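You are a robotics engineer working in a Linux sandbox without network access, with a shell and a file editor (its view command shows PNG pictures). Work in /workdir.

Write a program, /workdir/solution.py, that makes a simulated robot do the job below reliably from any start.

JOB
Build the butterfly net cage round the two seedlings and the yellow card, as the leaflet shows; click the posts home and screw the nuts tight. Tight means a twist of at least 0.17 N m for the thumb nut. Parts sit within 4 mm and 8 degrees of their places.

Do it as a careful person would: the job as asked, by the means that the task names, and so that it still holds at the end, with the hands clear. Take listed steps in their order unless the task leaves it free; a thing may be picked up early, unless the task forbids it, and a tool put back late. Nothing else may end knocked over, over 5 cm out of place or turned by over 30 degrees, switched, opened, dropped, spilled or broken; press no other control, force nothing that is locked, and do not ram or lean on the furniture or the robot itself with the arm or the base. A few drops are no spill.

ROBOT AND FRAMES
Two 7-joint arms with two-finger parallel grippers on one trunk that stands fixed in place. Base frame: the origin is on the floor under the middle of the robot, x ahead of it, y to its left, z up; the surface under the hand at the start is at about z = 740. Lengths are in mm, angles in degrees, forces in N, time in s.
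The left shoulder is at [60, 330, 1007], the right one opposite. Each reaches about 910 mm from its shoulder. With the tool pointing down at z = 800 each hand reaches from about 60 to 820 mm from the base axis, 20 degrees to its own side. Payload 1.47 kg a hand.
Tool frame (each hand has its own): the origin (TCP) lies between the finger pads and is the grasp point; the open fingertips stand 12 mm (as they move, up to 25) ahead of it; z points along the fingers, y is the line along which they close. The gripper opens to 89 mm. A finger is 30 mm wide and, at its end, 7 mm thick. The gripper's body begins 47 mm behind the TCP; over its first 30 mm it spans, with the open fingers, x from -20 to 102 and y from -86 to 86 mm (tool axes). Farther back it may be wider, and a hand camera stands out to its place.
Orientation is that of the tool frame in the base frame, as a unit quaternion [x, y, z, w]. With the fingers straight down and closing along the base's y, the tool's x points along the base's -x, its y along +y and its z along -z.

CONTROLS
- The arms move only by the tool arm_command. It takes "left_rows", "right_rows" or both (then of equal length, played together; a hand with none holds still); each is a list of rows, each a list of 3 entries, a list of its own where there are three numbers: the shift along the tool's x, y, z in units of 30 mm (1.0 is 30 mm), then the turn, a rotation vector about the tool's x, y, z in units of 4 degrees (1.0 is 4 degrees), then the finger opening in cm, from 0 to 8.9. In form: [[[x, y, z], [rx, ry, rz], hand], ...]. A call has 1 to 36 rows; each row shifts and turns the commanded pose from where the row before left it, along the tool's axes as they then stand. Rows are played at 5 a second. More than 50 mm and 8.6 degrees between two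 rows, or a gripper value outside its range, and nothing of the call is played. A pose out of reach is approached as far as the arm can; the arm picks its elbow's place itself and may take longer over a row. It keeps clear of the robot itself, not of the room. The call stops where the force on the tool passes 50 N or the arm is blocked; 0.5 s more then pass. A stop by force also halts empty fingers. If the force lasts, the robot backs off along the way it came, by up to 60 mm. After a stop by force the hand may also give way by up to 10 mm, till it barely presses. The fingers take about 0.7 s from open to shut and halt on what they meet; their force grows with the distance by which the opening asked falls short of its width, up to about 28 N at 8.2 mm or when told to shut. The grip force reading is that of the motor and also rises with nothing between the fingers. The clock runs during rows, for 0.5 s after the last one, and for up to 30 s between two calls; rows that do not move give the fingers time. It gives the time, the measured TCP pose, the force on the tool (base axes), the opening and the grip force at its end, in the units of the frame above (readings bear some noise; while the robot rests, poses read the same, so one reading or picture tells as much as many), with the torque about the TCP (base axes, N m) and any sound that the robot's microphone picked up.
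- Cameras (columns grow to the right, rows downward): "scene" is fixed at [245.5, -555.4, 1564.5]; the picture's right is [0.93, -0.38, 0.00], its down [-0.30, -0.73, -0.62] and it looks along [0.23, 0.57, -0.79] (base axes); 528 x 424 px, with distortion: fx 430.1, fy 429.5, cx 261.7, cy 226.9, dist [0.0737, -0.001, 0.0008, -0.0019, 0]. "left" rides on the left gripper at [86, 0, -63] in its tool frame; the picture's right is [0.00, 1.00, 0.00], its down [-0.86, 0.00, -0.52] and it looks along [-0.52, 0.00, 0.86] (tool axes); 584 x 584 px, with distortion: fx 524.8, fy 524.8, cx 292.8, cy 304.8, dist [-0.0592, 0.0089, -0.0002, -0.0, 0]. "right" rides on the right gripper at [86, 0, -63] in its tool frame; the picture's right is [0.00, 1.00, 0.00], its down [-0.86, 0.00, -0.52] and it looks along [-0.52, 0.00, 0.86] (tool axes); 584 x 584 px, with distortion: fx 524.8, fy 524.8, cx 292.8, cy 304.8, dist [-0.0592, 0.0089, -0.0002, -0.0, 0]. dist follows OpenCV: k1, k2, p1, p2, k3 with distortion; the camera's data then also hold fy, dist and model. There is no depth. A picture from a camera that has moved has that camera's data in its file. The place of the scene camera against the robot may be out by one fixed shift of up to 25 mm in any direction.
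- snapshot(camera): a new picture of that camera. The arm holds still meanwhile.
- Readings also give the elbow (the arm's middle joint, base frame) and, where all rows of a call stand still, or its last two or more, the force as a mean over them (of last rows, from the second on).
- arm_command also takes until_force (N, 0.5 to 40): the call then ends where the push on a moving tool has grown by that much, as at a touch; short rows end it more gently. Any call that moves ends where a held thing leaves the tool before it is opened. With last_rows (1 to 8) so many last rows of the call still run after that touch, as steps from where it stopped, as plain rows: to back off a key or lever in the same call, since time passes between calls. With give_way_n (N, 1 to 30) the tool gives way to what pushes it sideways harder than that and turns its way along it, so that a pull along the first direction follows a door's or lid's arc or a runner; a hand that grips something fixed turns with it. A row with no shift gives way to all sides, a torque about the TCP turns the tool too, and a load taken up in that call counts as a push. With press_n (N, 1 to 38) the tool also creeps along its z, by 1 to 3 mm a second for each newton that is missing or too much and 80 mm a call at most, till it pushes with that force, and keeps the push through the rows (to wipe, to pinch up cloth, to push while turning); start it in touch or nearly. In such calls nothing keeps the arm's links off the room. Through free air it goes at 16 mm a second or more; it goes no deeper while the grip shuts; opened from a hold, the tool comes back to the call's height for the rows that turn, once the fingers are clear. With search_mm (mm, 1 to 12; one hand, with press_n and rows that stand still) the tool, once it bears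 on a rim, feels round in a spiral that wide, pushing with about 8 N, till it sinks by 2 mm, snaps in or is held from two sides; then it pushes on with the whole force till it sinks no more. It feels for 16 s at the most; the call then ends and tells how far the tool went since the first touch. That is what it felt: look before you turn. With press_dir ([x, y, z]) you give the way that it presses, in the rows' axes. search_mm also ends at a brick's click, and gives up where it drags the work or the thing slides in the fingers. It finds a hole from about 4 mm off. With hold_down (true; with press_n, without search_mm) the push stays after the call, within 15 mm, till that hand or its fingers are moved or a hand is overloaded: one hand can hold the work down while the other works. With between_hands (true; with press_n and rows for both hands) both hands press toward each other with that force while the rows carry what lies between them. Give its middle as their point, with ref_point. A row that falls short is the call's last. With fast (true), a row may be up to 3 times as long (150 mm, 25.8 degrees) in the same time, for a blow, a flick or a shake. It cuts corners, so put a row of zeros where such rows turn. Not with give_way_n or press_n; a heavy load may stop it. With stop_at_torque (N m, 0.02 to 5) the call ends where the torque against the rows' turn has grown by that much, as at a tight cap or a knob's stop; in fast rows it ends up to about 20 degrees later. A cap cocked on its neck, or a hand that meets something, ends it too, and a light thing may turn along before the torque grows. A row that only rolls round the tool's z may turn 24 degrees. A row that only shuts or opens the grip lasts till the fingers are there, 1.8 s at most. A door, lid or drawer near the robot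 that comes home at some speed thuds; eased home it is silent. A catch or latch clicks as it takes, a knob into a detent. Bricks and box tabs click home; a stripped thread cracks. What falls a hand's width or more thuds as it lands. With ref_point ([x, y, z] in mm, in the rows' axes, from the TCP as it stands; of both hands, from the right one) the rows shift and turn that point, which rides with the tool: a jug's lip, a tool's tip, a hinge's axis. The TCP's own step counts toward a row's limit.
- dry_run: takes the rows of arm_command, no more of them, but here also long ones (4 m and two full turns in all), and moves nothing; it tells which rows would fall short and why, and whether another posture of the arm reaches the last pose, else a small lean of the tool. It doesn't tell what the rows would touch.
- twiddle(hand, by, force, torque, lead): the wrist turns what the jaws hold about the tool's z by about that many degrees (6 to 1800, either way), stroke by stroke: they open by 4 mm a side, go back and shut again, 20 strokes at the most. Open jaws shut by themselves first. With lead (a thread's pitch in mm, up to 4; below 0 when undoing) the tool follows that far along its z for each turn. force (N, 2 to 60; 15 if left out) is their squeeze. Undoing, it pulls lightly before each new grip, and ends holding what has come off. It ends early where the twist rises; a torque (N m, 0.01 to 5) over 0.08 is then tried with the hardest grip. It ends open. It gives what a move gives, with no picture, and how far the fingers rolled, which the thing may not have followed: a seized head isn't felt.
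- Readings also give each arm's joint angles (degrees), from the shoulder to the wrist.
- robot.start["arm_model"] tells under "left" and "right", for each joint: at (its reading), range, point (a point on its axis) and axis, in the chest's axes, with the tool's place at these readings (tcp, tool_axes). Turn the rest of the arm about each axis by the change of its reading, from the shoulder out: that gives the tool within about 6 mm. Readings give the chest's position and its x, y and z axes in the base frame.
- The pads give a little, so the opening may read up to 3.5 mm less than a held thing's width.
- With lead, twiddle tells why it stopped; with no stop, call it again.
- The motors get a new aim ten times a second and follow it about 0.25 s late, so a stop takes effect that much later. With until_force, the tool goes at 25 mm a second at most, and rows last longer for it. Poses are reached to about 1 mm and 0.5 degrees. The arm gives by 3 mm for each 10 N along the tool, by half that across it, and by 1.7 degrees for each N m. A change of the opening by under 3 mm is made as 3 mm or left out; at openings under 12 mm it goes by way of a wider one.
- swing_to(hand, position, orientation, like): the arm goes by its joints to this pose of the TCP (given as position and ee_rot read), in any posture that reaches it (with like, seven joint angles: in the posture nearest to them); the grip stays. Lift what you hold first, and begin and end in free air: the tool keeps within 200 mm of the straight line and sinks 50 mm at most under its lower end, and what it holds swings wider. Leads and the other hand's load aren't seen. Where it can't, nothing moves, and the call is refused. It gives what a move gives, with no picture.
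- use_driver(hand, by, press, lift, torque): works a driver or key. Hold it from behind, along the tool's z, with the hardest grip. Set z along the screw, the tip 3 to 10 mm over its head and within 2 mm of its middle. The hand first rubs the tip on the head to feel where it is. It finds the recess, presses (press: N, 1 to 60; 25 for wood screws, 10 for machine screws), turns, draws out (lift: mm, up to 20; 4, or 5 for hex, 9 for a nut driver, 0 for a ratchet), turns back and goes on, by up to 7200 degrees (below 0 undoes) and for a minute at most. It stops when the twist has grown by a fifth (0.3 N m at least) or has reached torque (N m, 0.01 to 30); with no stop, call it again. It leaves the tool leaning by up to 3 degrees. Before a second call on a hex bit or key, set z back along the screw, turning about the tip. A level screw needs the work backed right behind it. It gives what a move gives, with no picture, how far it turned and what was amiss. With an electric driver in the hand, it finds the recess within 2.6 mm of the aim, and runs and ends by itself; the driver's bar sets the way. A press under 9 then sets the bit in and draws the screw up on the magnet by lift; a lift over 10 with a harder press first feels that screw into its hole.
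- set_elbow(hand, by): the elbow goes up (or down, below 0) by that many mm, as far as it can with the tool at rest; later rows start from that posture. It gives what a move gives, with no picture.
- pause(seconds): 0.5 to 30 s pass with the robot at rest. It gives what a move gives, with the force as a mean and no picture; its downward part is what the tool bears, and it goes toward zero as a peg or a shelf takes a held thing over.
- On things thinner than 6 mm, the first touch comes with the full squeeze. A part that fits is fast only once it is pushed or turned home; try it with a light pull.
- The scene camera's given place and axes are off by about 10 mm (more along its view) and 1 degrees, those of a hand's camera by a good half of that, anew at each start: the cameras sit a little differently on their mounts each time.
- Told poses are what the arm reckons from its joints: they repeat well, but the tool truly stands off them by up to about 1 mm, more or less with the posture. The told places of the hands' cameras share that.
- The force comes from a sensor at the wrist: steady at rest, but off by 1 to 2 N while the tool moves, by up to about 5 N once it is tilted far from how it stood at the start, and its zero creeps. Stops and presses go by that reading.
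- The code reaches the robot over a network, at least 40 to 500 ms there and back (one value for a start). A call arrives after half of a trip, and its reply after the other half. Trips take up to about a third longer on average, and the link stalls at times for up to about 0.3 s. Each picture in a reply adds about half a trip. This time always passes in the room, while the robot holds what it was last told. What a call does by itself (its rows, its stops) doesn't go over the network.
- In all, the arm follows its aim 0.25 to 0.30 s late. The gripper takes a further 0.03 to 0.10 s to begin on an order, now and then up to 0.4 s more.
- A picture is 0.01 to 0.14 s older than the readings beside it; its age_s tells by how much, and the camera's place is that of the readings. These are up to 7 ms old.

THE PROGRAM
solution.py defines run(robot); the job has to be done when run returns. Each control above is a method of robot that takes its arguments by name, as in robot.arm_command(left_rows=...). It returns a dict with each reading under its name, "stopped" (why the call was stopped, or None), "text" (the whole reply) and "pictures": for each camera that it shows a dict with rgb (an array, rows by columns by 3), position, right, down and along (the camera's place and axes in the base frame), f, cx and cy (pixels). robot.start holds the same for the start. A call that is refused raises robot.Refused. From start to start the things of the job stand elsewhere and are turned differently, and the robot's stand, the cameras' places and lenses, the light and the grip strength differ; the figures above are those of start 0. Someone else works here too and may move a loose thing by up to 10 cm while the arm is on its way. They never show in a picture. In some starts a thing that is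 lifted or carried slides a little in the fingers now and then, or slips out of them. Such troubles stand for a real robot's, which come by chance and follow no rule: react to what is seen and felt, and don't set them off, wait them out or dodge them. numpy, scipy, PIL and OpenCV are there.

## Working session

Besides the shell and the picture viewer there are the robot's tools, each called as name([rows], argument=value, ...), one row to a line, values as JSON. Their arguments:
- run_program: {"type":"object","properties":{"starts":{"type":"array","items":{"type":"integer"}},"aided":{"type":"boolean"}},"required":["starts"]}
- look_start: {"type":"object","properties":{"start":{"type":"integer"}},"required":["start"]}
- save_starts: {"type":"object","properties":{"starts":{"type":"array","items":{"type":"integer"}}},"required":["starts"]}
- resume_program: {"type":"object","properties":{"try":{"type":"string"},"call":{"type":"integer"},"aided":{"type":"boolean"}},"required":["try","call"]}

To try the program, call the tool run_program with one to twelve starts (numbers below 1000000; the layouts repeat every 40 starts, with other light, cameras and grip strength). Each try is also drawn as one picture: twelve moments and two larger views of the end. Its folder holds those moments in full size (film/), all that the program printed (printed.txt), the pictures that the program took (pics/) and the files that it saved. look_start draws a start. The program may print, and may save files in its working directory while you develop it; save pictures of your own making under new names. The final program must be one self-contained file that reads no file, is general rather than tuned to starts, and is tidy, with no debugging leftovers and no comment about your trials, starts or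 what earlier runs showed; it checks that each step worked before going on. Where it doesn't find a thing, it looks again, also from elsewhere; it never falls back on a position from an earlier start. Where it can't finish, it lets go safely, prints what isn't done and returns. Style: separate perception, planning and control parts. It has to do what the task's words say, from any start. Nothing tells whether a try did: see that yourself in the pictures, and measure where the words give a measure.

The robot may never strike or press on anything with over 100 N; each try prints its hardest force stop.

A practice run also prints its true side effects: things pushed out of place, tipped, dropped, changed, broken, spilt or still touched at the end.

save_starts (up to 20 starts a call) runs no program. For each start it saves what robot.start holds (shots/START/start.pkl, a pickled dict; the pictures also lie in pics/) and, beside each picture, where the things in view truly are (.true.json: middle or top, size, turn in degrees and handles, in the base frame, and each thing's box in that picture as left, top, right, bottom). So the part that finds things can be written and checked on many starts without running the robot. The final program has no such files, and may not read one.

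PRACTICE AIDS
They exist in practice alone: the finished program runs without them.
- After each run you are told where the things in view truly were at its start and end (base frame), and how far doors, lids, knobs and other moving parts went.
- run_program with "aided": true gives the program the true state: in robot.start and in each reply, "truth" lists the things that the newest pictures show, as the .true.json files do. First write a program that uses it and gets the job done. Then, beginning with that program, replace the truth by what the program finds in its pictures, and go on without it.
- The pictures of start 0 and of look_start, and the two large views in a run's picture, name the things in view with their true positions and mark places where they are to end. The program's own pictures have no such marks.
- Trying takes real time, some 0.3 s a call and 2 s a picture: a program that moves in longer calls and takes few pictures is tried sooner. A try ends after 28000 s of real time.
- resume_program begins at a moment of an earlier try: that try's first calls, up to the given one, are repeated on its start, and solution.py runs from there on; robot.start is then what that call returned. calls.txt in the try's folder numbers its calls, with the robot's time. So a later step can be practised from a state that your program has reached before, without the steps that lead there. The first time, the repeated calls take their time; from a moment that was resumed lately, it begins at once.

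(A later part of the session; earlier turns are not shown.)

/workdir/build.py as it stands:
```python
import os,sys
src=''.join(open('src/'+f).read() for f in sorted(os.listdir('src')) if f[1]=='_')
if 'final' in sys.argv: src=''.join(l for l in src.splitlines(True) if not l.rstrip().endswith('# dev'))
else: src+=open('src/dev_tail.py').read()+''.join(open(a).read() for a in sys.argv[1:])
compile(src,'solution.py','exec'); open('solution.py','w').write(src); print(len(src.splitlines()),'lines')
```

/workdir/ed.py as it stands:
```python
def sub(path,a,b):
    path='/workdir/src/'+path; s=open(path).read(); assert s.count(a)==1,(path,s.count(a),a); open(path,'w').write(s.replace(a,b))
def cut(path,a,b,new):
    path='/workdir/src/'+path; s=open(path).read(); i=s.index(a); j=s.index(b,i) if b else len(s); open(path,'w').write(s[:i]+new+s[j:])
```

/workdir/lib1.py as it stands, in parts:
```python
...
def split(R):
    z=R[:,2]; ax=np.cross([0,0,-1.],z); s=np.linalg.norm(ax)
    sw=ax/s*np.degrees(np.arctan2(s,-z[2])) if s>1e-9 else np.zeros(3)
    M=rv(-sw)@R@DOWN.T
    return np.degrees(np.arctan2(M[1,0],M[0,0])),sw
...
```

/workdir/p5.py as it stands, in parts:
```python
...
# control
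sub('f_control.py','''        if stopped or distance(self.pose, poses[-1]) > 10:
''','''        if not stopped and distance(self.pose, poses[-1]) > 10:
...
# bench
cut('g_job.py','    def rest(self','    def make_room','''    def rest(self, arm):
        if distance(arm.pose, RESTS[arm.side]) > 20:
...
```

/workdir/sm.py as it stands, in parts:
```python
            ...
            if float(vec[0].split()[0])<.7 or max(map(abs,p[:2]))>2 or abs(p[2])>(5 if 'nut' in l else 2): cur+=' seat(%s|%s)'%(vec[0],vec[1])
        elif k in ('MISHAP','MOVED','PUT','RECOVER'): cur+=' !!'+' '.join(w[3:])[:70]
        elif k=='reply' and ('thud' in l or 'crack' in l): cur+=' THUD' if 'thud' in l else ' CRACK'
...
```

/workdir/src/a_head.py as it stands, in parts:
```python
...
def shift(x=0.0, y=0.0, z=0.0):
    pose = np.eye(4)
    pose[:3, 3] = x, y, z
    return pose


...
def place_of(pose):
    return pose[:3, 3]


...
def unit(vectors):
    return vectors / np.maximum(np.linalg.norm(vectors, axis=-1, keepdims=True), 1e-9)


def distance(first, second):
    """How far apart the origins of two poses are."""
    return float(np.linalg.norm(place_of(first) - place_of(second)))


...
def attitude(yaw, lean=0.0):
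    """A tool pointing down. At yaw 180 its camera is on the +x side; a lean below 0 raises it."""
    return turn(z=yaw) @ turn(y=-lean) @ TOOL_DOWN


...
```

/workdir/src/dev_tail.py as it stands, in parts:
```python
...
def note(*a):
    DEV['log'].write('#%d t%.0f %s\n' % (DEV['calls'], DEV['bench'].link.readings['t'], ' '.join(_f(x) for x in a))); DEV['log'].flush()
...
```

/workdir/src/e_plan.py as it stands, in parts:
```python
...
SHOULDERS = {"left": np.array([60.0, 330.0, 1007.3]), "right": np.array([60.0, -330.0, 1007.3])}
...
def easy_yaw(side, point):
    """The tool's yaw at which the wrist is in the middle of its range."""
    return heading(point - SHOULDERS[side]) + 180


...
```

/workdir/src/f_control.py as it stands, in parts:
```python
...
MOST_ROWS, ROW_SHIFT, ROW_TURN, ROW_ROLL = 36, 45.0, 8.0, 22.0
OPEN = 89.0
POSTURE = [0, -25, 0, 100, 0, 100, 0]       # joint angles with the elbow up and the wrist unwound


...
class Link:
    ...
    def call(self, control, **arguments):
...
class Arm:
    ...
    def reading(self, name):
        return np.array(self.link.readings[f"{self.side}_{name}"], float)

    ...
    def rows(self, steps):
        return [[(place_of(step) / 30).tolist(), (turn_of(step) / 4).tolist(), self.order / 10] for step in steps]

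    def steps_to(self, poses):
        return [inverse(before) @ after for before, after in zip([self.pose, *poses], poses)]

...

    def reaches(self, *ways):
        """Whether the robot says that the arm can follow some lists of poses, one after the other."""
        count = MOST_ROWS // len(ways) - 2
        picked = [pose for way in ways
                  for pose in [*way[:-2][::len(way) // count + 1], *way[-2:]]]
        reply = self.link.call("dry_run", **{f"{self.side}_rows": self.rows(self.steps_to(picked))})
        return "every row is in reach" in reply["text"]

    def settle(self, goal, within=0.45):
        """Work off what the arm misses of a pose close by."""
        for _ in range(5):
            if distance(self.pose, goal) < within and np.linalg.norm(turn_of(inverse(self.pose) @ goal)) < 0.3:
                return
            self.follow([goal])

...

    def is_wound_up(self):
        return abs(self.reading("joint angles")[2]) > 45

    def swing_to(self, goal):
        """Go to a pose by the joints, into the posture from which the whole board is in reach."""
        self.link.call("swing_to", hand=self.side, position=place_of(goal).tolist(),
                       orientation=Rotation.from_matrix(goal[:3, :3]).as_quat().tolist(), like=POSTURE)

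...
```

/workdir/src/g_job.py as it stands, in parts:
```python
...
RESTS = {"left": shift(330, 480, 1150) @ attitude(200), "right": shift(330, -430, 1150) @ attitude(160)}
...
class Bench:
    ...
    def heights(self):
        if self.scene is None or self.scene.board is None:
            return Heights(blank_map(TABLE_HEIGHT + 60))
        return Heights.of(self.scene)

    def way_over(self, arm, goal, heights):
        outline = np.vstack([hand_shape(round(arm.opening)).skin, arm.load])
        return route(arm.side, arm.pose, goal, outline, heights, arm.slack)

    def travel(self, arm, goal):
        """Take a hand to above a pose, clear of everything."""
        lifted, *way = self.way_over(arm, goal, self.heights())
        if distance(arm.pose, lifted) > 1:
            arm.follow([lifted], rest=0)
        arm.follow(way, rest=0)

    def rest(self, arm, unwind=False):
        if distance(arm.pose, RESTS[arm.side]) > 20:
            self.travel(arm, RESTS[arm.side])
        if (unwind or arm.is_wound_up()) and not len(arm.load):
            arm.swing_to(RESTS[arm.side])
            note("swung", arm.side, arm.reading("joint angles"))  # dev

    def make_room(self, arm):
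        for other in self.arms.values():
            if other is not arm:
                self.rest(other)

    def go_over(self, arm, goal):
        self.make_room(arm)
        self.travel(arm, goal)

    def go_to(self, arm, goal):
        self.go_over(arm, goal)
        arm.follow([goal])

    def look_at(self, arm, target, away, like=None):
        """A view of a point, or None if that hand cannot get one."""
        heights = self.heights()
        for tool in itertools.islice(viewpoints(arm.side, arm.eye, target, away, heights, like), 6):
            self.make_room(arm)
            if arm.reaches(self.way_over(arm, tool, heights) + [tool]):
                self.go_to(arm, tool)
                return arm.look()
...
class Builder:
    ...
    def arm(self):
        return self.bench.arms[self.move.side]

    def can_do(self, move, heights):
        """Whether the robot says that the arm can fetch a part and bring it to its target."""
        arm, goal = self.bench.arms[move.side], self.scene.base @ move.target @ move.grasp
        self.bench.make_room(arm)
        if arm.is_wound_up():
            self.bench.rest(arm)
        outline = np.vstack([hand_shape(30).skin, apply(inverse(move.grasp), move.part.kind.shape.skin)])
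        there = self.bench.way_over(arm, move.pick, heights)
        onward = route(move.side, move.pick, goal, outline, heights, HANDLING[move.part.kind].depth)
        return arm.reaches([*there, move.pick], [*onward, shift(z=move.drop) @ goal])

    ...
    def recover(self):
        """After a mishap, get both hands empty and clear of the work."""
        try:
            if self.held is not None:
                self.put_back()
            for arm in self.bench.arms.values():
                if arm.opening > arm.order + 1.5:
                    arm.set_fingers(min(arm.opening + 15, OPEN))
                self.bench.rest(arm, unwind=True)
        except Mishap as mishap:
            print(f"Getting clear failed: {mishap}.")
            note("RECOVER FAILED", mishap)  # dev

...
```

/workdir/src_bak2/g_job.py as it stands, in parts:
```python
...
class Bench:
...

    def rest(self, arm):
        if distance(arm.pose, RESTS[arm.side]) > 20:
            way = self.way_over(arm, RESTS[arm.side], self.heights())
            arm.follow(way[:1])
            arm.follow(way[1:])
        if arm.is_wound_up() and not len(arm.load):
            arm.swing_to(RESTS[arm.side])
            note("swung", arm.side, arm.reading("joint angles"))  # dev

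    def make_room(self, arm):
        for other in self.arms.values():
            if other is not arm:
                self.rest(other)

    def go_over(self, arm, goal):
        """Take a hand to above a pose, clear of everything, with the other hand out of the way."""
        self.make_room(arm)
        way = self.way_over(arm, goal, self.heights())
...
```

```bash
cd /workdir; awk -F'[# ]' '$2>=418 && $2<=476' runs/027_start41/log.txt | cut -c1-250; cat runs/*/log.txt | grep -c "  dry"; cat runs/*/log.txt | grep "  dry" | cut -c1-200 | head; python3 - <<'E'
import glob,re,numpy as np
for f in sorted(glob.glob('/workdir/runs/02[34]*/log.txt')):
    J=[re.findall(r'\[([^\]]*)\]',l)[-1].split() for l in open(f) if ' gripped ' in l]
    print(f[14:-8],' '.join('(%s %s %s)'%tuple(x.rstrip('.') for x in j[:3]) for j in J if len(j)==7))
E
```

```text
#423 t689 cage [0.93 0.89/265] [ 0.1 -0.2 -0.4] -0.15
#423 t689 seated long panel [1.00 0.91/95] [ 0.1 -0.1  0.4] [ 0.2  0.1 -0. ]
#425 t696 take long panel right 3.40 [ 774.3 -116.3  839. ] -89.22 [30.  -2.7  0. ]
#429 t704 examined long panel [1.00 0.91/95] [ 2.8 -2.5  0. ] [ 0.   0.  -0.2]
#439 t729 gripped 22 4.10
#441 t735 short right [175.6 -67.8 -92.4  57.4 -52.6  75.2 -37.2] [ 335.1 -298.  1115.9] [ 604.5  155.7 1017.8] 58.92
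#441 t735 MISHAP the right arm did not get there: out of reach
#444 t741 held [0.93 0.80/26] [  0.1   0.6 -20.4] [-0.  -0.2 -0.4] 4.10
#452 t751 lowered 24.17 [-0.9 -0.2  0.2] [ 0.6 -0.4 24.2]
#453 t758    reply arm_command None stopped in row 2 (right hand): it sank and bears again, or is held from two sides; the commanded pose is now the measured one
#453 t758 searched 14.07 [-3.6  0.3 14.1]
#454 t760 lowered 13.17
#458 t763 held [0.90 0.80/25] [ -0.1   0.4 -20.3] [-0.  -0.1 -0.3] 4.10
#466 t773 lowered 24.21 [-1.1 -0.8  1.1] [ 0.2 -0.1 24.2]
#467 t779    reply arm_command None stopped in row 2 (right hand): it sank and bears again, or is held from two sides; the commanded pose is now the measured one
#467 t779 searched 9.81 [-1.6  0.4  9.8]
#468 t780 lowered 9.01
#469 t783 pressed 8.31 [ 0.2 -1.5  5.8]
#473 t794 swung right [  4.9 -35.8 -15.3 116.9  -9.1  97.6  11.2]
#474 t796 swung left [ -9.5 -31.1 -12.9 114.5  -6.6  95.8  -1.2]
#475 t796 take long panel right 2.20 [ 777.2 -118.8  839. ] -89.42 [30.  -2.8  0. ]
50
#104 t183    dry right hand would fall short: row 23, 24, 25, 26 (row 23: joint 1 at its end (1 is at the shoulder); short by 39.0 mm and 10.0 degrees; another posture
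#155 t216    dry right hand would fall short: row 12, 13, 14, 15, 16 (row 12: joint 1 at its end (1 is at the shoulder); short by 9.0 mm and 1.0 degrees; another postu
#156 t216    dry right hand would fall short: row 12, 13, 14, 15, 16 (row 12: joint 1 at its end (1 is at the shoulder); short by 10.0 mm and 1.0 degrees; another post
#157 t216    dry right hand would fall short: row 17, 18, 19, 20, 21 (row 17: joint 1 at its end (1 is at the shoulder); short by 17.0 mm and 3.0 degrees; another post
#158 t216    dry right hand would fall short: row 16, 17, 18, 19, 20 (row 16: joint 1 at its end (1 is at the shoulder); short by 9.0 mm and 2.0 degrees; another postu
#159 t216    dry right hand would fall short: row 23, 24, 25, 26, 27, 28, 29 (row 23: joint 1 at its end (1 is at the shoulder); short by 5.0 mm and 2.0 degrees; anoth
#160 t216    dry right hand would fall short: row 22, 23, 24, 25, 26 (row 22: joint 1 at its end (1 is at the shoulder); short by 19.0 mm and 4.0 degrees; another post
#161 t216    dry right hand would fall short: row 16, 17, 18, 19, 20, 21 (row 16: joint 1 at its end (1 is at the shoulder); short by 3.0 mm and 1.0 degrees; another p
#162 t216    dry right hand would fall short: row 16, 17, 18, 19 (row 16: joint 1 at its end (1 is at the shoulder); short by 24.0 mm and 8.0 degrees; another posture 
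#163 t216    dry right hand would fall short: row 20, 21, 22, 23, 24, 25 (row 20: joint 1 at its end (1 is at the shoulder); short by 16.0 mm and 7.0 degrees; another 
023_start0 
023_start1 
023_start14 
023_start29 
024_start0 (-7 8 -0) (18 8 23) (36 44 23) (-24 28 -22) (51 48 16) (6 -10 18) (47 54 25) (-12 -15 3) (4 1 7) (-7 10 16) (-15 20 23) (-15 30 24) (-4 25 13) (35 41 32) (5 5 32) (4 6 -10) (3 -1 -14)
024_start41 (-33 40 43)
024_start42 (-7 16 0) (32 51 26) (22 26 23) (-57 44 24) (72 43 -24) (9 -5 2) (3 -5 -11) (9 -6 -8) (2 10 7) (-1 19 9) (-7 28 12) (-3 38 11) (37 40 -35) (50 18 -47) (25 11 8) (48 58 12) (91 -24 -106) (83 -60 -94) (83 -59 -94) (83 -62 -94)
024_start51 (-0 32 -6)
024_start89 (-3 15 2) (39 28 7) (105 -56 -93) (169 -77 -106) (66 29 12) (57 43 -3) (10 2 17) (-1 -5 10) (-0 -6 -1) (-3 12 18) (51 54 -14) (13 28 -8) (17 39 -10) (33 38 -35) (54 25 -6) (91 -27 -97) (80 -57 -96) (56 15 -17)
024_start90 (4 32 -4) (6 28 8)
```

```bash
cd /workdir; python3 - <<'E'
from ed import *
cut('f_control.py','    def reaches(self','    def settle','''    def dry_run(self, *ways):
        """What the robot says of some lists of poses, followed one after the other."""
        count = MOST_ROWS // len(ways) - 2
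        picked = [pose for way in ways for pose in [*way[:-2][::len(way) // count + 1], *way[-2:]]]
        return self.link.call("dry_run", **{f"{self.side}_rows": self.rows(self.steps_to(picked))})["text"]

    def reaches(self, *ways):
        """Whether the arm can follow some ways, if need be after its shoulder was unwound."""
        verdict = self.dry_run(*ways)
        return "every row is in reach" in verdict or WINDS_UP in verdict

''')
sub('f_control.py','''POSTURE = [0, -25, 0, 100, 0, 100, 0]       # joint angles with the elbow up and the wrist unwound
''','''POSTURE = [0, 0, 0, 100, 0, 100, 0]         # joint angles with the elbow up, and shoulder and wrist unwound
WINDS_UP = "joint 1 at its end"
''')
cut('f_control.py','    def is_wound_up(self):','    def swing_to','''    def is_wound_up(self):
        """Whether the shoulder has gone the long way round. With a load, only near its end does that count."""
        swivel, lean = self.reading("joint angles")[:2]
        return lean < 0 and abs(swivel) > (150 if len(self.load) else 75)

''')
sub('f_control.py','''"""Go to a pose by the joints, into the posture from which the whole board is in reach."""''','''"""Go to a pose by the joints, into the unwound posture."""''')
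cut('g_job.py','    def rest(self, arm','    def make_room','''    def rest(self, arm):
        if distance(arm.pose, RESTS[arm.side]) > 20:
            self.travel(arm, RESTS[arm.side])
        if abs(arm.reading("joint angles")[2]) > 30:
            arm.swing_to(RESTS[arm.side])
            note("swung", arm.side, arm.reading("joint angles"))  # dev

    def unwind(self, arm, goal):
        """Bring a hand high up before a goal, by way of its resting place, with its shoulder unwound."""
        note("UNWIND", arm.side, arm.reading("joint angles").round(), len(arm.load))  # dev
        self.rest(arm)
        outward = (place_of(goal) - SHOULDERS[arm.side])[:2]
        place = SHOULDERS[arm.side][:2] + unit(outward) * min(np.linalg.norm(outward), 500)
        arm.swing_to(shift(*place, 1100) @ attitude(easy_yaw(arm.side, place_of(goal))))
        note("unwound", arm.reading("joint angles").round())  # dev

''')
cut('g_job.py','    def go_over(self','    def go_to','''    def go_over(self, arm, goal):
        """Travel with the other hand out of the way, unwinding the shoulder where it would get stuck."""
        self.make_room(arm)
        if WINDS_UP not in arm.dry_run(self.way_over(arm, goal, self.heights()) + [goal]):
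            try:
                self.travel(arm, goal)
            except Mishap:
                if not arm.is_wound_up():
                    raise
            if not arm.is_wound_up():
                return
        self.unwind(arm, goal)
        self.travel(arm, goal)

''')
sub('g_job.py','''        if arm.is_wound_up():
            self.bench.rest(arm)
        outline''','''        outline''')
sub('g_job.py','self.bench.rest(arm, unwind=True)','self.bench.rest(arm)')
E
sed -i "s/elif k in ('MISHAP','MOVED','PUT','RECOVER')/elif k in ('MISHAP','MOVED','PUT','RECOVER','UNWIND')/" sm.py
python3 build.py
```

```text
2093 lines
```

run_program(starts=[51,41,43,45,42,90], aided=true)

```text
start 51: the program ran to its end; ended at 1690 s after 1097 calls; force stops 1, the hardest at 50 N; side effects: none; picture: runs/028_start51/film.png
truly, at the start (base frame, mm): yellow pest card middle [639.0, -385.0, 789.0], turned -90.0 degrees; cauliflower seedling middle [589.0, 170.0, 794.0], turned -90.0 degrees; cauliflower seedling middle [589.0, 356.0, 794.0], turned -33.0 degrees; long net panel middle [779.0, -290.0, 799.0], turned -90.0 degrees; long net panel middle [724.0, -290.0, 799.0], turned -90.0 degrees; short net panel middle [669.0, -255.0, 799.0], turned -90.0 degrees; short net panel middle [614.0, -255.0, 799.0], turned -90.0 degrees; net roof middle [729.0, 255.0, 771.0], turned -90.0 degrees; corner post middle [529.0, -190.0, 814.0], turned -90.0 degrees; corner post middle [529.0, -255.0, 814.0], turned -90.0 degrees; corner post middle [529.0, -320.0, 814.0], turned -90.0 degrees; corner post middle [529.0, -385.0, 814.0], turned -90.0 degrees; thumb nut middle [457.0, 88.0, 750.0], turned 82.0 degrees; thumb nut middle [485.0,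 132.0, 757.0], turned -177.0 degrees; thumb nut middle [471.0, 28.0, 757.0], turned 153.0 degrees; thumb nut middle [524.0, 407.0, 757.0], turned 169.0 degrees
truly, at the end (base frame, mm): yellow pest card middle [664.0, -18.0, 794.0], turned 0.0 degrees; cauliflower seedling middle [664.0, -66.0, 799.0], turned -149.0 degrees; cauliflower seedling middle [664.0, 29.0, 799.0], turned 29.0 degrees; long net panel middle [801.0, -232.0, 767.0], turned -65.0 degrees; long net panel middle [723.0, -19.0, 817.0], turned -90.0 degrees; short net panel middle [665.0, 76.0, 817.0], turned 180.0 degrees; short net panel middle [664.0, -114.0, 817.0], turned 180.0 degrees; net roof middle [729.0, 254.0, 771.0], turned -90.0 degrees; corner post middle [724.0, 77.0, 820.0], turned 0.0 degrees; corner post middle [724.0, -113.0, 820.0], turned 180.0 degrees; corner post middle [604.0, -113.0, 820.0], turned -90.0 degrees; corner post middle [604.0, 77.0, 820.0], turned 90.0 degrees; thumb nut middle [502.0, -98.0, 757.0], turned -50.0 degrees; thumb nut middle [469.0, 29.0, 757.0], turned 153.0 degrees; thumb nut middle [524.0, 408.0, 757.0], turned 169.0 degrees
Trying again: the right arm did not get there: stopped in row 11 (right hand): the held thing left the tool; the commanded pose is now the measured one.
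Trying again: a long panel is not to be found.
Trying again: a long panel is not to be found.
Trying again: a long panel is not to be found.
Giving up: a step does not succeed.
Not done: 1 x long panel, 1 x roof, 4 x thumb nut.

start 41: the program ran to its end; ended at 1789 s after 1076 calls; force stops 1, the hardest at 50 N; side effects: none; picture: runs/028_start41/film.png
truly, at the start (base frame, mm): yellow pest card middle [639.0, -235.0, 789.0], turned -90.0 degrees; cauliflower seedling middle [589.0, 320.0, 794.0], turned -90.0 degrees; cauliflower seedling middle [589.0, 410.0, 794.0], turned -50.0 degrees; long net panel middle [779.0, -140.0, 799.0], turned -90.0 degrees; long net panel middle [724.0, -140.0, 799.0], turned -90.0 degrees; short net panel middle [669.0, -105.0, 799.0], turned -90.0 degrees; short net panel middle [614.0, -105.0, 799.0], turned -90.0 degrees; net roof middle [729.0, 405.0, 771.0], turned -90.0 degrees; corner post middle [529.0, -40.0, 814.0], turned -90.0 degrees; corner post middle [529.0, -105.0, 814.0], turned -90.0 degrees; corner post middle [529.0, -170.0, 814.0], turned -90.0 degrees; corner post middle [529.0, -235.0, 814.0], turned -90.0 degrees; thumb nut middle [513.0, 444.0, 757.0], turned -8.0 degrees; thumb nut middle [459.0, 513.0, 750.0], turned 51.0 degrees; thumb nut middle [456.0, 188.0, 747.0], turned -133.0 degrees; cage board middle [644.0, 130.0, 756.0], turned -90.0 degrees
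truly, at the end (base frame, mm): yellow pest card middle [654.0, 140.0, 794.0], turned 175.0 degrees; cauliflower seedling middle [648.0, 91.0, 799.0], turned -156.0 degrees; cauliflower seedling middle [658.0, 184.0, 799.0], turned -42.0 degrees; long net panel middle [593.0, 142.0, 817.0], turned -95.0 degrees; long net panel middle [713.0, 132.0, 818.0], turned -95.0 degrees; short net panel middle [662.0, 231.0, 817.0], turned -5.0 degrees; net roof middle [652.0, 137.0, 881.0], turned -96.0 degrees; corner post middle [704.0, 37.0, 820.0], turned -96.0 degrees; corner post middle [722.0, 226.0, 820.0], turned -6.0 degrees; corner post middle [602.0, 237.0, 820.0], turned -5.0 degrees; corner post middle [584.0, 48.0, 820.0], turned -96.0 degrees; thumb nut middle [704.0, 37.0, 880.0], turned -108.0 degrees; thumb nut middle [602.0, 237.0, 879.0], turned -4.0 degrees; thumb nut middle [722.0, 226.0, 880.0], turned -30.0 degrees; thumb nut middle [584.0, 48.0, 880.0], turned 114.0 degrees
Trying again: the right arm did not get there: out of reach.
The cage is built.

start 43: the program ran to its end; ended at 1911 s after 1129 calls; force stops 1, the hardest at 50 N; side effects: none; picture: runs/028_start43/film.png
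truly, at the start (base frame, mm): yellow pest card middle [639.0, -235.0, 789.0], turned -90.0 degrees; cauliflower seedling middle [611.0, 297.0, 794.0], turned 77.0 degrees; cauliflower seedling middle [522.0, 246.0, 794.0], turned -76.0 degrees; long net panel middle [779.0, -140.0, 799.0], turned -90.0 degrees; long net panel middle [724.0, -140.0, 799.0], turned -90.0 degrees; short net panel middle [669.0, -105.0, 799.0], turned -90.0 degrees; short net panel middle [614.0, -105.0, 799.0], turned -90.0 degrees; net roof middle [729.0, 405.0, 771.0], turned -90.0 degrees; corner post middle [529.0, -40.0, 814.0], turned -90.0 degrees; corner post middle [529.0, -105.0, 814.0], turned -90.0 degrees; corner post middle [529.0, -170.0, 814.0], turned -90.0 degrees; corner post middle [529.0, -235.0, 814.0], turned -90.0 degrees; thumb nut middle [470.0, 347.0, 757.0], turned 178.0 degrees; thumb nut middle [454.0, 228.0, 747.0], turned -9.0 degrees; thumb nut middle [570.0, 409.0, 757.0], turned 39.0 degrees; cage base middle [664.0, 130.0, 759.0], turned -90.0 degrees
truly, at the end (base frame, mm): yellow pest card middle [665.0, 134.0, 794.0], turned 178.0 degrees; cauliflower seedling middle [668.0, 181.0, 799.0], turned 134.0 degrees; cauliflower seedling middle [662.0, 87.0, 799.0], turned -125.0 degrees; long net panel middle [605.0, 136.0, 817.0], turned -92.0 degrees; long net panel middle [725.0, 132.0, 817.0], turned -92.0 degrees; short net panel middle [660.0, 39.0, 817.0], turned 178.0 degrees; short net panel middle [669.0, 229.0, 817.0], turned -2.0 degrees; net roof middle [664.0, 135.0, 881.0], turned -93.0 degrees; corner post middle [720.0, 36.0, 820.0], turned -93.0 degrees; corner post middle [728.0, 226.0, 820.0], turned -2.0 degrees; corner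 post middle [600.0, 41.0, 820.0], turned -92.0 degrees; thumb nut middle [728.0, 226.0, 880.0], turned 47.0 degrees; thumb nut middle [720.0, 36.0, 880.0], turned 81.0 degrees; thumb nut middle [600.0, 41.0, 879.0], turned -129.0 degrees
Trying again: the left arm did not get there: stopped in row 7 (left hand): the held thing left the tool; the commanded pose is now the measured one.
The cage is built.

start 45: the program ran to its end; ended at 913 s after 555 calls; force stops 0; side effects: none; picture: runs/028_start45/film.png
truly, at the start (base frame, mm): yellow pest card middle [639.0, -235.0, 789.0], turned -90.0 degrees; cauliflower seedling middle [542.0, 240.0, 794.0], turned -177.0 degrees; cauliflower seedling middle [472.0, 225.0, 794.0], turned -175.0 degrees; long net panel middle [779.0, -140.0, 799.0], turned -90.0 degrees; long net panel middle [724.0, -140.0, 799.0], turned -90.0 degrees; short net panel middle [669.0, -105.0, 799.0], turned -90.0 degrees; short net panel middle [614.0, -105.0, 799.0], turned -90.0 degrees; net roof middle [729.0, 405.0, 771.0], turned -90.0 degrees; corner post middle [529.0, -40.0, 814.0], turned -90.0 degrees; corner post middle [529.0, -105.0, 814.0], turned -90.0 degrees; corner post middle [529.0, -170.0, 814.0], turned -90.0 degrees; corner post middle [529.0, -235.0, 814.0], turned -90.0 degrees; thumb nut middle [522.0, 2.0, 757.0], turned 40.0 degrees; thumb nut middle [473.0, 131.0, 757.0], turned 29.0 degrees; thumb nut middle [629.0, 331.0, 757.0], turned -3.0 degrees; thumb nut middle [549.0, 552.0, 757.0], turned 33.0 degrees
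truly, at the end (base frame, mm): yellow pest card middle [664.0, 133.0, 794.0], turned 179.0 degrees; cauliflower seedling middle [664.0, 179.0, 799.0], turned -103.0 degrees; cauliflower seedling middle [663.0, 85.0, 799.0], turned 139.0 degrees; long net panel middle [779.0, -140.0, 799.0], turned -90.0 degrees; long net panel middle [721.0, 125.0, 863.0], turned -93.0 degrees; short net panel middle [663.0, 37.0, 817.0], turned 179.0 degrees; short net panel middle [665.0, 228.0, 817.0], turned -1.0 degrees; net roof middle [729.0, 405.0, 771.0], turned -90.0 degrees; corner post middle [723.0, 37.0, 820.0], turned -91.0 degrees; corner post middle [725.0, 227.0, 820.0], turned -1.0 degrees; corner post middle [605.0, 228.0, 820.0], turned 0.0 degrees; corner post middle [603.0, 38.0, 820.0], turned -91.0 degrees; thumb nut middle [522.0, 2.0, 757.0], turned 40.0 degrees; thumb nut middle [473.0, 131.0, 757.0], turned 29.0 degrees; thumb nut middle [629.0, 331.0, 757.0], turned -3.0 degrees; thumb nut middle [549.0, 552.0, 757.0], turned 33.0 degrees
Trying again: the long panel has not stayed in its seat.
Trying again: no long panel can be got at.
Trying again: no long panel can be got at.
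Trying again: no long panel can be got at.
Giving up: a step does not succeed.
Not done: 2 x long panel, 1 x roof, 4 x thumb nut.

start 42: the program ran to its end; ended at 1584 s after 1044 calls; force stops 1, the hardest at 50 N; side effects: none; picture: runs/028_start42/film.png
truly, at the start (base frame, mm): yellow pest card middle [539.0, -385.0, 789.0], turned -90.0 degrees; cauliflower seedling middle [489.0, 170.0, 794.0], turned -90.0 degrees; cauliflower seedling middle [436.0, -39.0, 794.0], turned -97.0 degrees; long net panel middle [679.0, -290.0, 799.0], turned -90.0 degrees; long net panel middle [624.0, -290.0, 799.0], turned -90.0 degrees; short net panel middle [569.0, -255.0, 799.0], turned -90.0 degrees; short net panel middle [514.0, -255.0, 799.0], turned -90.0 degrees; net roof middle [629.0, 255.0, 771.0], turned -90.0 degrees; corner post middle [429.0, -190.0, 814.0], turned -90.0 degrees; corner post middle [429.0, -255.0, 814.0], turned -90.0 degrees; corner post middle [429.0, -320.0, 814.0], turned -90.0 degrees; corner post middle [429.0, -385.0, 814.0], turned -90.0 degrees; thumb nut middle [429.0, 404.0, 757.0], turned -87.0 degrees; thumb nut middle [479.0, 323.0, 757.0], turned 12.0 degrees; thumb nut middle [465.0, 260.0, 757.0], turned 131.0 degrees; thumb nut middle [485.0, 425.0, 752.0], turned -180.0 degrees
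truly, at the end (base frame, mm): yellow pest card middle [563.0, -17.0, 794.0], turned 1.0 degrees; cauliflower seedling middle [564.0, 33.0, 799.0], turned -74.0 degrees; cauliflower seedling middle [565.0, -61.0, 799.0], turned -111.0 degrees; long net panel middle [503.0, -15.0, 817.0], turned -89.0 degrees; long net panel middle [624.0, -12.0, 817.0], turned -89.0 degrees; short net panel middle [562.0, 82.0, 817.0], turned -179.0 degrees; short net panel middle [564.0, -108.0, 817.0], turned -179.0 degrees; net roof middle [564.0, -14.0, 881.0], turned -89.0 degrees; corner post middle [622.0, 82.0, 820.0], turned 1.0 degrees; corner post middle [625.0, -108.0, 820.0], turned 180.0 degrees; corner post middle [505.0, -110.0, 820.0], turned -90.0 degrees; corner post middle [503.0, 80.0, 820.0], turned 91.0 degrees; thumb nut middle [505.0, -110.0, 880.0], turned 121.0 degrees; thumb nut middle [622.0, 82.0, 880.0], turned 1.0 degrees; thumb nut middle [502.0, 80.0, 879.0], turned 90.0 degrees; thumb nut middle [625.0, -108.0, 880.0], turned -136.0 degrees
The cage is built.

start 90: the program ran to its end; ended at 1781 s after 1142 calls; force stops 1, the hardest at 50 N; side effects: none; picture: runs/028_start90/film.png
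truly, at the start (base frame, mm): yellow pest card middle [639.0, -335.0, 789.0], turned -90.0 degrees; cauliflower seedling middle [596.0, 201.0, 794.0], turned 76.0 degrees; cauliflower seedling middle [596.0, 504.0, 764.0], turned -41.0 degrees; long net panel middle [779.0, -240.0, 799.0], turned -90.0 degrees; long net panel middle [724.0, -240.0, 799.0], turned -90.0 degrees; short net panel middle [669.0, -205.0, 799.0], turned -90.0 degrees; short net panel middle [614.0, -205.0, 799.0], turned -90.0 degrees; net roof middle [729.0, 305.0, 771.0], turned -90.0 degrees; corner post middle [529.0, -140.0, 814.0], turned -90.0 degrees; corner post middle [529.0, -205.0, 814.0], turned -90.0 degrees; corner post middle [529.0, -270.0, 814.0], turned -90.0 degrees; corner post middle [529.0, -335.0, 814.0], turned -90.0 degrees; thumb nut middle [529.0, 312.0, 757.0], turned 118.0 degrees; thumb nut middle [776.0, 165.0, 757.0], turned -21.0 degrees; thumb nut middle [603.0, 355.0, 757.0], turned -174.0 degrees; thumb nut middle [471.0, 65.0, 757.0], turned 34.0 degrees
truly, at the end (base frame, mm): yellow pest card middle [657.0, 33.0, 794.0], turned -5.0 degrees; cauliflower seedling middle [654.0, -17.0, 799.0], turned 11.0 degrees; cauliflower seedling middle [660.0, 77.0, 799.0], turned -120.0 degrees; long net panel middle [598.0, 35.0, 817.0], turned -95.0 degrees; long net panel middle [716.0, 26.0, 817.0], turned -95.0 degrees; short net panel middle [649.0, -64.0, 817.0], turned 176.0 degrees; short net panel middle [665.0, 125.0, 817.0], turned -5.0 degrees; net roof middle [656.0, 30.0, 881.0], turned -95.0 degrees; corner post middle [709.0, -69.0, 820.0], turned 175.0 degrees; corner post middle [725.0, 120.0, 820.0], turned -5.0 degrees; corner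 post middle [589.0, -59.0, 820.0], turned 175.0 degrees; corner post middle [605.0, 130.0, 820.0], turned -4.0 degrees; thumb nut middle [725.0, 120.0, 880.0], turned 100.0 degrees; thumb nut middle [589.0, -59.0, 880.0], turned -70.0 degrees; thumb nut middle [605.0, 130.0, 880.0], turned 180.0 degrees; thumb nut middle [709.0, -69.0, 880.0], turned -23.0 degrees
The cage is built.
```

```bash
cd /workdir; python3 sm.py 028 | cut -c1-300
```

```text
== 028_start41
#88 card R c1.3 l30: held(1.00|1.9 -0. -0.4|0. -2.2 -0.) lo14.7 se1.1 !!the right arm did not get there: out of reach cage(0.87 0.85/249|-3.9 0.1 0.2)
#129 seedling L c0.1 l0: lo0.2
#168 seedling L c-0.2 l0: lo0.3 seat(0.57 0.35/16|0.2 -0.6 1.6)
#206 nut L c2.6 l32: lo0.2
#238 post L c-0.0 l0: held(1.00|0.1 0.9 -5.1|0.2 -0.1 0.) lo1.8 pu-9.7
#278 post L c0.4 l15: lo10.3 se1.2 pu-0.1
#318 post L c0.4 l0: held(1.00|-0.2 2.2 0.1|1.4 0. 0.) lo0.6 pu-5.6
#363 post R c0.2 l0: cage(0.57 0.51/51|0.2 0.1 -0.) lo1.3 pu-4.9
#409 panel L c1.4 l8: lo14.6
#444 panel R c1.7 l15: lo16.2
#479 panel R c4.9 l45: lo13.6
#517 panel R c3.4 l30: cage(0.78 0.70/75|-2.9 -1. -0.1) lo-0.2
#562 roof L c0.0 l0: lo2.1
#597 nut L c-0.2 l0: lo8.2 se2.0 cage(0.99 0.96/132|-3. 3.3 0.4) tighten(left 144 -110.60 [-0. 0. 0.]) tight(True 0.24)
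#718 nut L c0.2 l8: lo3.9 pr3.8 tighten(left 108 -146.93 [ 12. -18.4 0. ]) tight(True 0.28)
#844 nut L c0.1 l0: lo1.2 tighten(left 144 -112.12 [-0. 0. 0.]) tight(True 0.23)
#963 nut L c2.2 l52: lo4.6 pr4.6 tighten(right 144 -76.67 [-0. 0. 0.]) tight(True 0.26)
== 028_start42
#88 card R c0.4 l0: held(1.00|0.9 -0.1 -11.4|-0.1 -0.8 -0.) lo1.3
#124 seedling R c-0.2 l0: lo0.3 seat(0.55 0.38/15|0.2 0.1 0.7)
#157 seedling L c-0.2 l0: lo0.3 seat(0.63 0.34/17|-0.3 -0.3 -0.7)
#187 nut L c2.5 l60: lo5.3
#220 post L c-0.1 l0: lo3.1 pr2.9 pu-4.8
#254 post R c0.2 l0: lo11.1 se1.3 pu-2.7 cage(0.93 0.89/197|-3.5 7.8 -0.2)
#291 post R c0.2 l0: lo10.6 se-1.0
#327 post R c0.2 l0: lo1.4 pu-4.8
#364 panel R c1.2 l0: lo13.6 seat(0.65 0.60/32|-0.2 -0. -0.4)
#393 panel R c1.2 l0: lo13.1
#434 panel R c0.7 l0: lo-0.5
#474 panel R c0.5 l0: lo0.5
#515 roof L c0.0 l0: lo1.1
#553 nut R c-0.1 l0: lo3.8 pr3.8 tighten(right 144 -89.25 [-0. 0. 0.]) tight(True 0.24)
#666 nut L c-0.1 l0: held(0.75|-0.7 0. -0.2|0. 3.2 0.) lo9.7 se4.0 pr4.0 tighten(left 144 -125.30 [-0. 0. 0.]) tight(True 0.27)
#781 nut L c-0.2 l0: lo8.6 se1.6 tighten(left 144 -144.19 [-0. 0. 0.]) tight(True 0.26)
#914 nut R c0.1 l8: lo7.7 se-2.6 cage(0.93 0.90/135|1.6 -2.9 0.2) tighten(left 144 -142.87 [-0. 0. 0.]) tight(True 0.23)
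== 028_start43
#88 card R c1.3 l30: lo-0.5
#127 seedling L c0.0 l0: lo0.2
#156 seedling L c-0.2 l0: held(0.90|0.3 0.1 0.4|0. -2.6 -0.) lo1.2 seat(0.68 0.46/18|-0. 0.4 1.1)
#194 post L c-0.1 l0: lo9.8 se1.1 pu-4.0
#231 post L c0.4 l15: lo1.4 pu-0.0
#272 post L c0.4 l0: lo0.9 pu-4.5
#310 post R c0.2 l0: lo9.5 se0.6 pu-4.7
#349 panel L c1.4 l8: held(0.97|-0.7 0. -5.5|0. 0.3 0.) lo15.5
#393 panel R c1.7 l15: held(0.97|2.6 0.1 -2.9|0.1 -0.7 -0.) lo16.8
#432 panel L c5.0 l45: lo15.2
#466 panel R c3.4 l30: lo2.8
#516 roof L c0.0 l0: THUD !!the left arm did not get there: stopped in row 7 (left hand): the held
#555 roof L c0.6 l0: lo2.5
#594 nut L c0.0 l8: held(0.68|-0.5 0.1 0.3|0. -3.5 0.) lo8.4 se1.5 tighten(left 144 -108.01 [ 0. -0. 0.]) tight(True 0.23)
#713 nut L c0.4 l21: lo3.7 pr3.6 tighten(left 108 -143.95 [ 17.7 -24.3 0. ]) tight(True 0.27)
#891 nut L c0.1 l0: lo3.4 pr-1.1 tighten(left 144 -127.26 [ 0. -0. 0.]) tight(True 0.24)
#1007 nut L c2.0 l45: held(0.44|-0. 0. -0.5|0. -0.1 -0.) lo3.7 pr3.5 tighten(right 144 -73.74 [ 0. -0. 0.]) tight(True 0.23)
== 028_start45
#88 card R c1.3 l30: lo-0.4
#123 seedling L c-0.2 l0: lo0.3 seat(0.67 0.41/18|-0.6 -0.1 0.5)
#164 seedling L c0.0 l0: lo0.2
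#197 post L c-0.1 l0: lo1.0 pu-5.0
#251 post L c0.4 l15: lo1.5 pu-0.3
#295 post L c0.4 l0: lo11.6 se-5.4
#344 post R c0.2 l0: lo0.8 pu-4.0
#386 panel L c1.4 l8: lo15.3
#425 panel R c1.7 l15: lo16.9
#460 panel L c4.4 l38: lo106.3 se54.6 lo8.4 seat(0.54 0.08/51|0. 0.7 0.) seat(0.29 0.17/27|-0.4 0.3 0.6) !!the long panel has not stayed in its seat !!no long panel can be got at !!no long panel can be got at !!no long panel can be got at
== 028_start51
#88 card R c0.4 l0: lo0.3
#129 seedling L c0.3 l15: lo1.0 seat(0.61 0.51/21|-0.2 -0.1 0.8)
#166 seedling L c0.1 l0: lo0.5
#203 nut L c1.4 l44: lo1.1
#246 post L c0.2 l8: lo1.4 pu-0.2
#280 post R c0.4 l8: lo2.0 pu0.5
#319 post R c0.2 l0: lo1.2 pu-5.0
#353 post R c0.2 l0: lo2.3 pu-4.5
#389 panel R c1.2 l0: held(0.88|-0.7 0.2 -5.2|0.2 0.4 0.) lo13.4
#427 panel R c2.0 l22: lo14.7
#461 panel R c2.5 l38: held(0.94|-0.1 0.1 -3.4|-0.1 0. 0.1) lo-2.5
#502 panel R c2.9 l15: !!the right arm did not get there: stopped in row 11 (right hand): the h !!right [-95. -34. 116. 84. 9. 58. 45.] 0 !!right [-155. -53. 122. 42. 34. 88. 37.] 0 !!a long panel is not to be found !!a long panel is not to be found !!a long panel is not to be found
== 028_start90
#88 card R c0.7 l8: lo-0.4
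#129 seedling L c0.1 l8: lo0.4
#163 seedling L c1.4 l35: lo1.5
#205 seedling L c0.1 l0: lo-0.2 seat(0.67 0.55/20|-0.2 -0.1 0.4)
#242 post R c0.4 l8: lo1.6 pu0.1
#284 post L c0.4 l8: lo1.4 pu0.3
#319 post R c0.5 l0: lo1.6 pu-4.0
#352 post R c0.3 l15: lo0.8 pu-5.3
#390 panel L c2.1 l38: held(0.94|-0.3 0. -23.1|0. 0. -0.) lo12.4
#427 panel R c1.5 l0: lo13.2 seat(0.68 0.64/33|-0.1 0.1 0.1)
#460 panel R c3.2 l38: held(0.89|-0.5 -0.4 -4.9|-0.2 1.2 0.2) lo1.3
#499 panel R c3.1 l22: cage(0.79 0.67/91|-2.8 -0.5 -0.2) lo0.8
#545 roof L c0.3 l0: lo1.5
#580 nut L c0.1 l8: lo4.0 pr3.8 tighten(left 108 -145.36 [ 4.5 -6.6 0. ]) tight(True 0.24)
#729 nut R c0.4 l8: cage(0.85 0.73/38|-5.2 -0.3 -0.1) lo4.1 pr4.0 tighten(right 108 -111.32 [14. -5.5 0. ]) tight(True 0.23)
#908 nut L c0.1 l0: lo3.4 pr1.5 tighten(left 144 -129.70 [ 0. 0. -0.]) tight(True 0.23)
#1027 nut L c1.5 l22: lo9.3 se3.4 pr3.4 tighten(left 144 -148.07 [ 0. 0. -0.]) tight(True 0.24)
```

```bash
cd /workdir; ls; wc -l src/*.py solution.py; ls runs | tail -20
```

```text
build.py
cal_all.py
cals.pkl
dd.py
dev.py
dm.py
ed.py
f.py
kv.py
lib0.py
lib1.py
mont.py
o.txt
o1.txt
o2.txt
p1.py
p2.py
p3.py
p4.py
p5.py
pics
pl.py
reach.py
runs
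shots
sm.py
solution.py
src
src_bak1
src_bak2
start0
t1.py
t10.py
t11.py
t12.py
t13.py
t14.py
t15.py
t16.py
t17.py
t18.py
t19.py
t2.py
t20.py
t21.py
t22.py
t23.py
t24.py
t25.py
t3.py
t4.py
t5.py
t6.py
t7.py
t8.py
t9.py
tab.py
tab2.py
ts.py
v
v.png
x1.py
x_shallow.py
x_tw.py
   107 src/a_head.py
   296 src/b_kit.py
    86 src/c_0scene.py
   234 src/c_edges.py
    99 src/d_locate.py
   121 src/d_mfind.py
    55 src/d_nheld.py
    60 src/dev_collect.py
    32 src/dev_tail.py
   279 src/e_plan.py
   209 src/f_control.py
   575 src/g_job.py
  2093 solution.py
  4246 total
023_start0
023_start1
023_start14
023_start29
024_start0
024_start41
024_start42
024_start51
024_start89
024_start90
025_start42
026_start42
027_start41
027_start90
028_start41
028_start42
028_start43
028_start45
028_start51
028_start90
```

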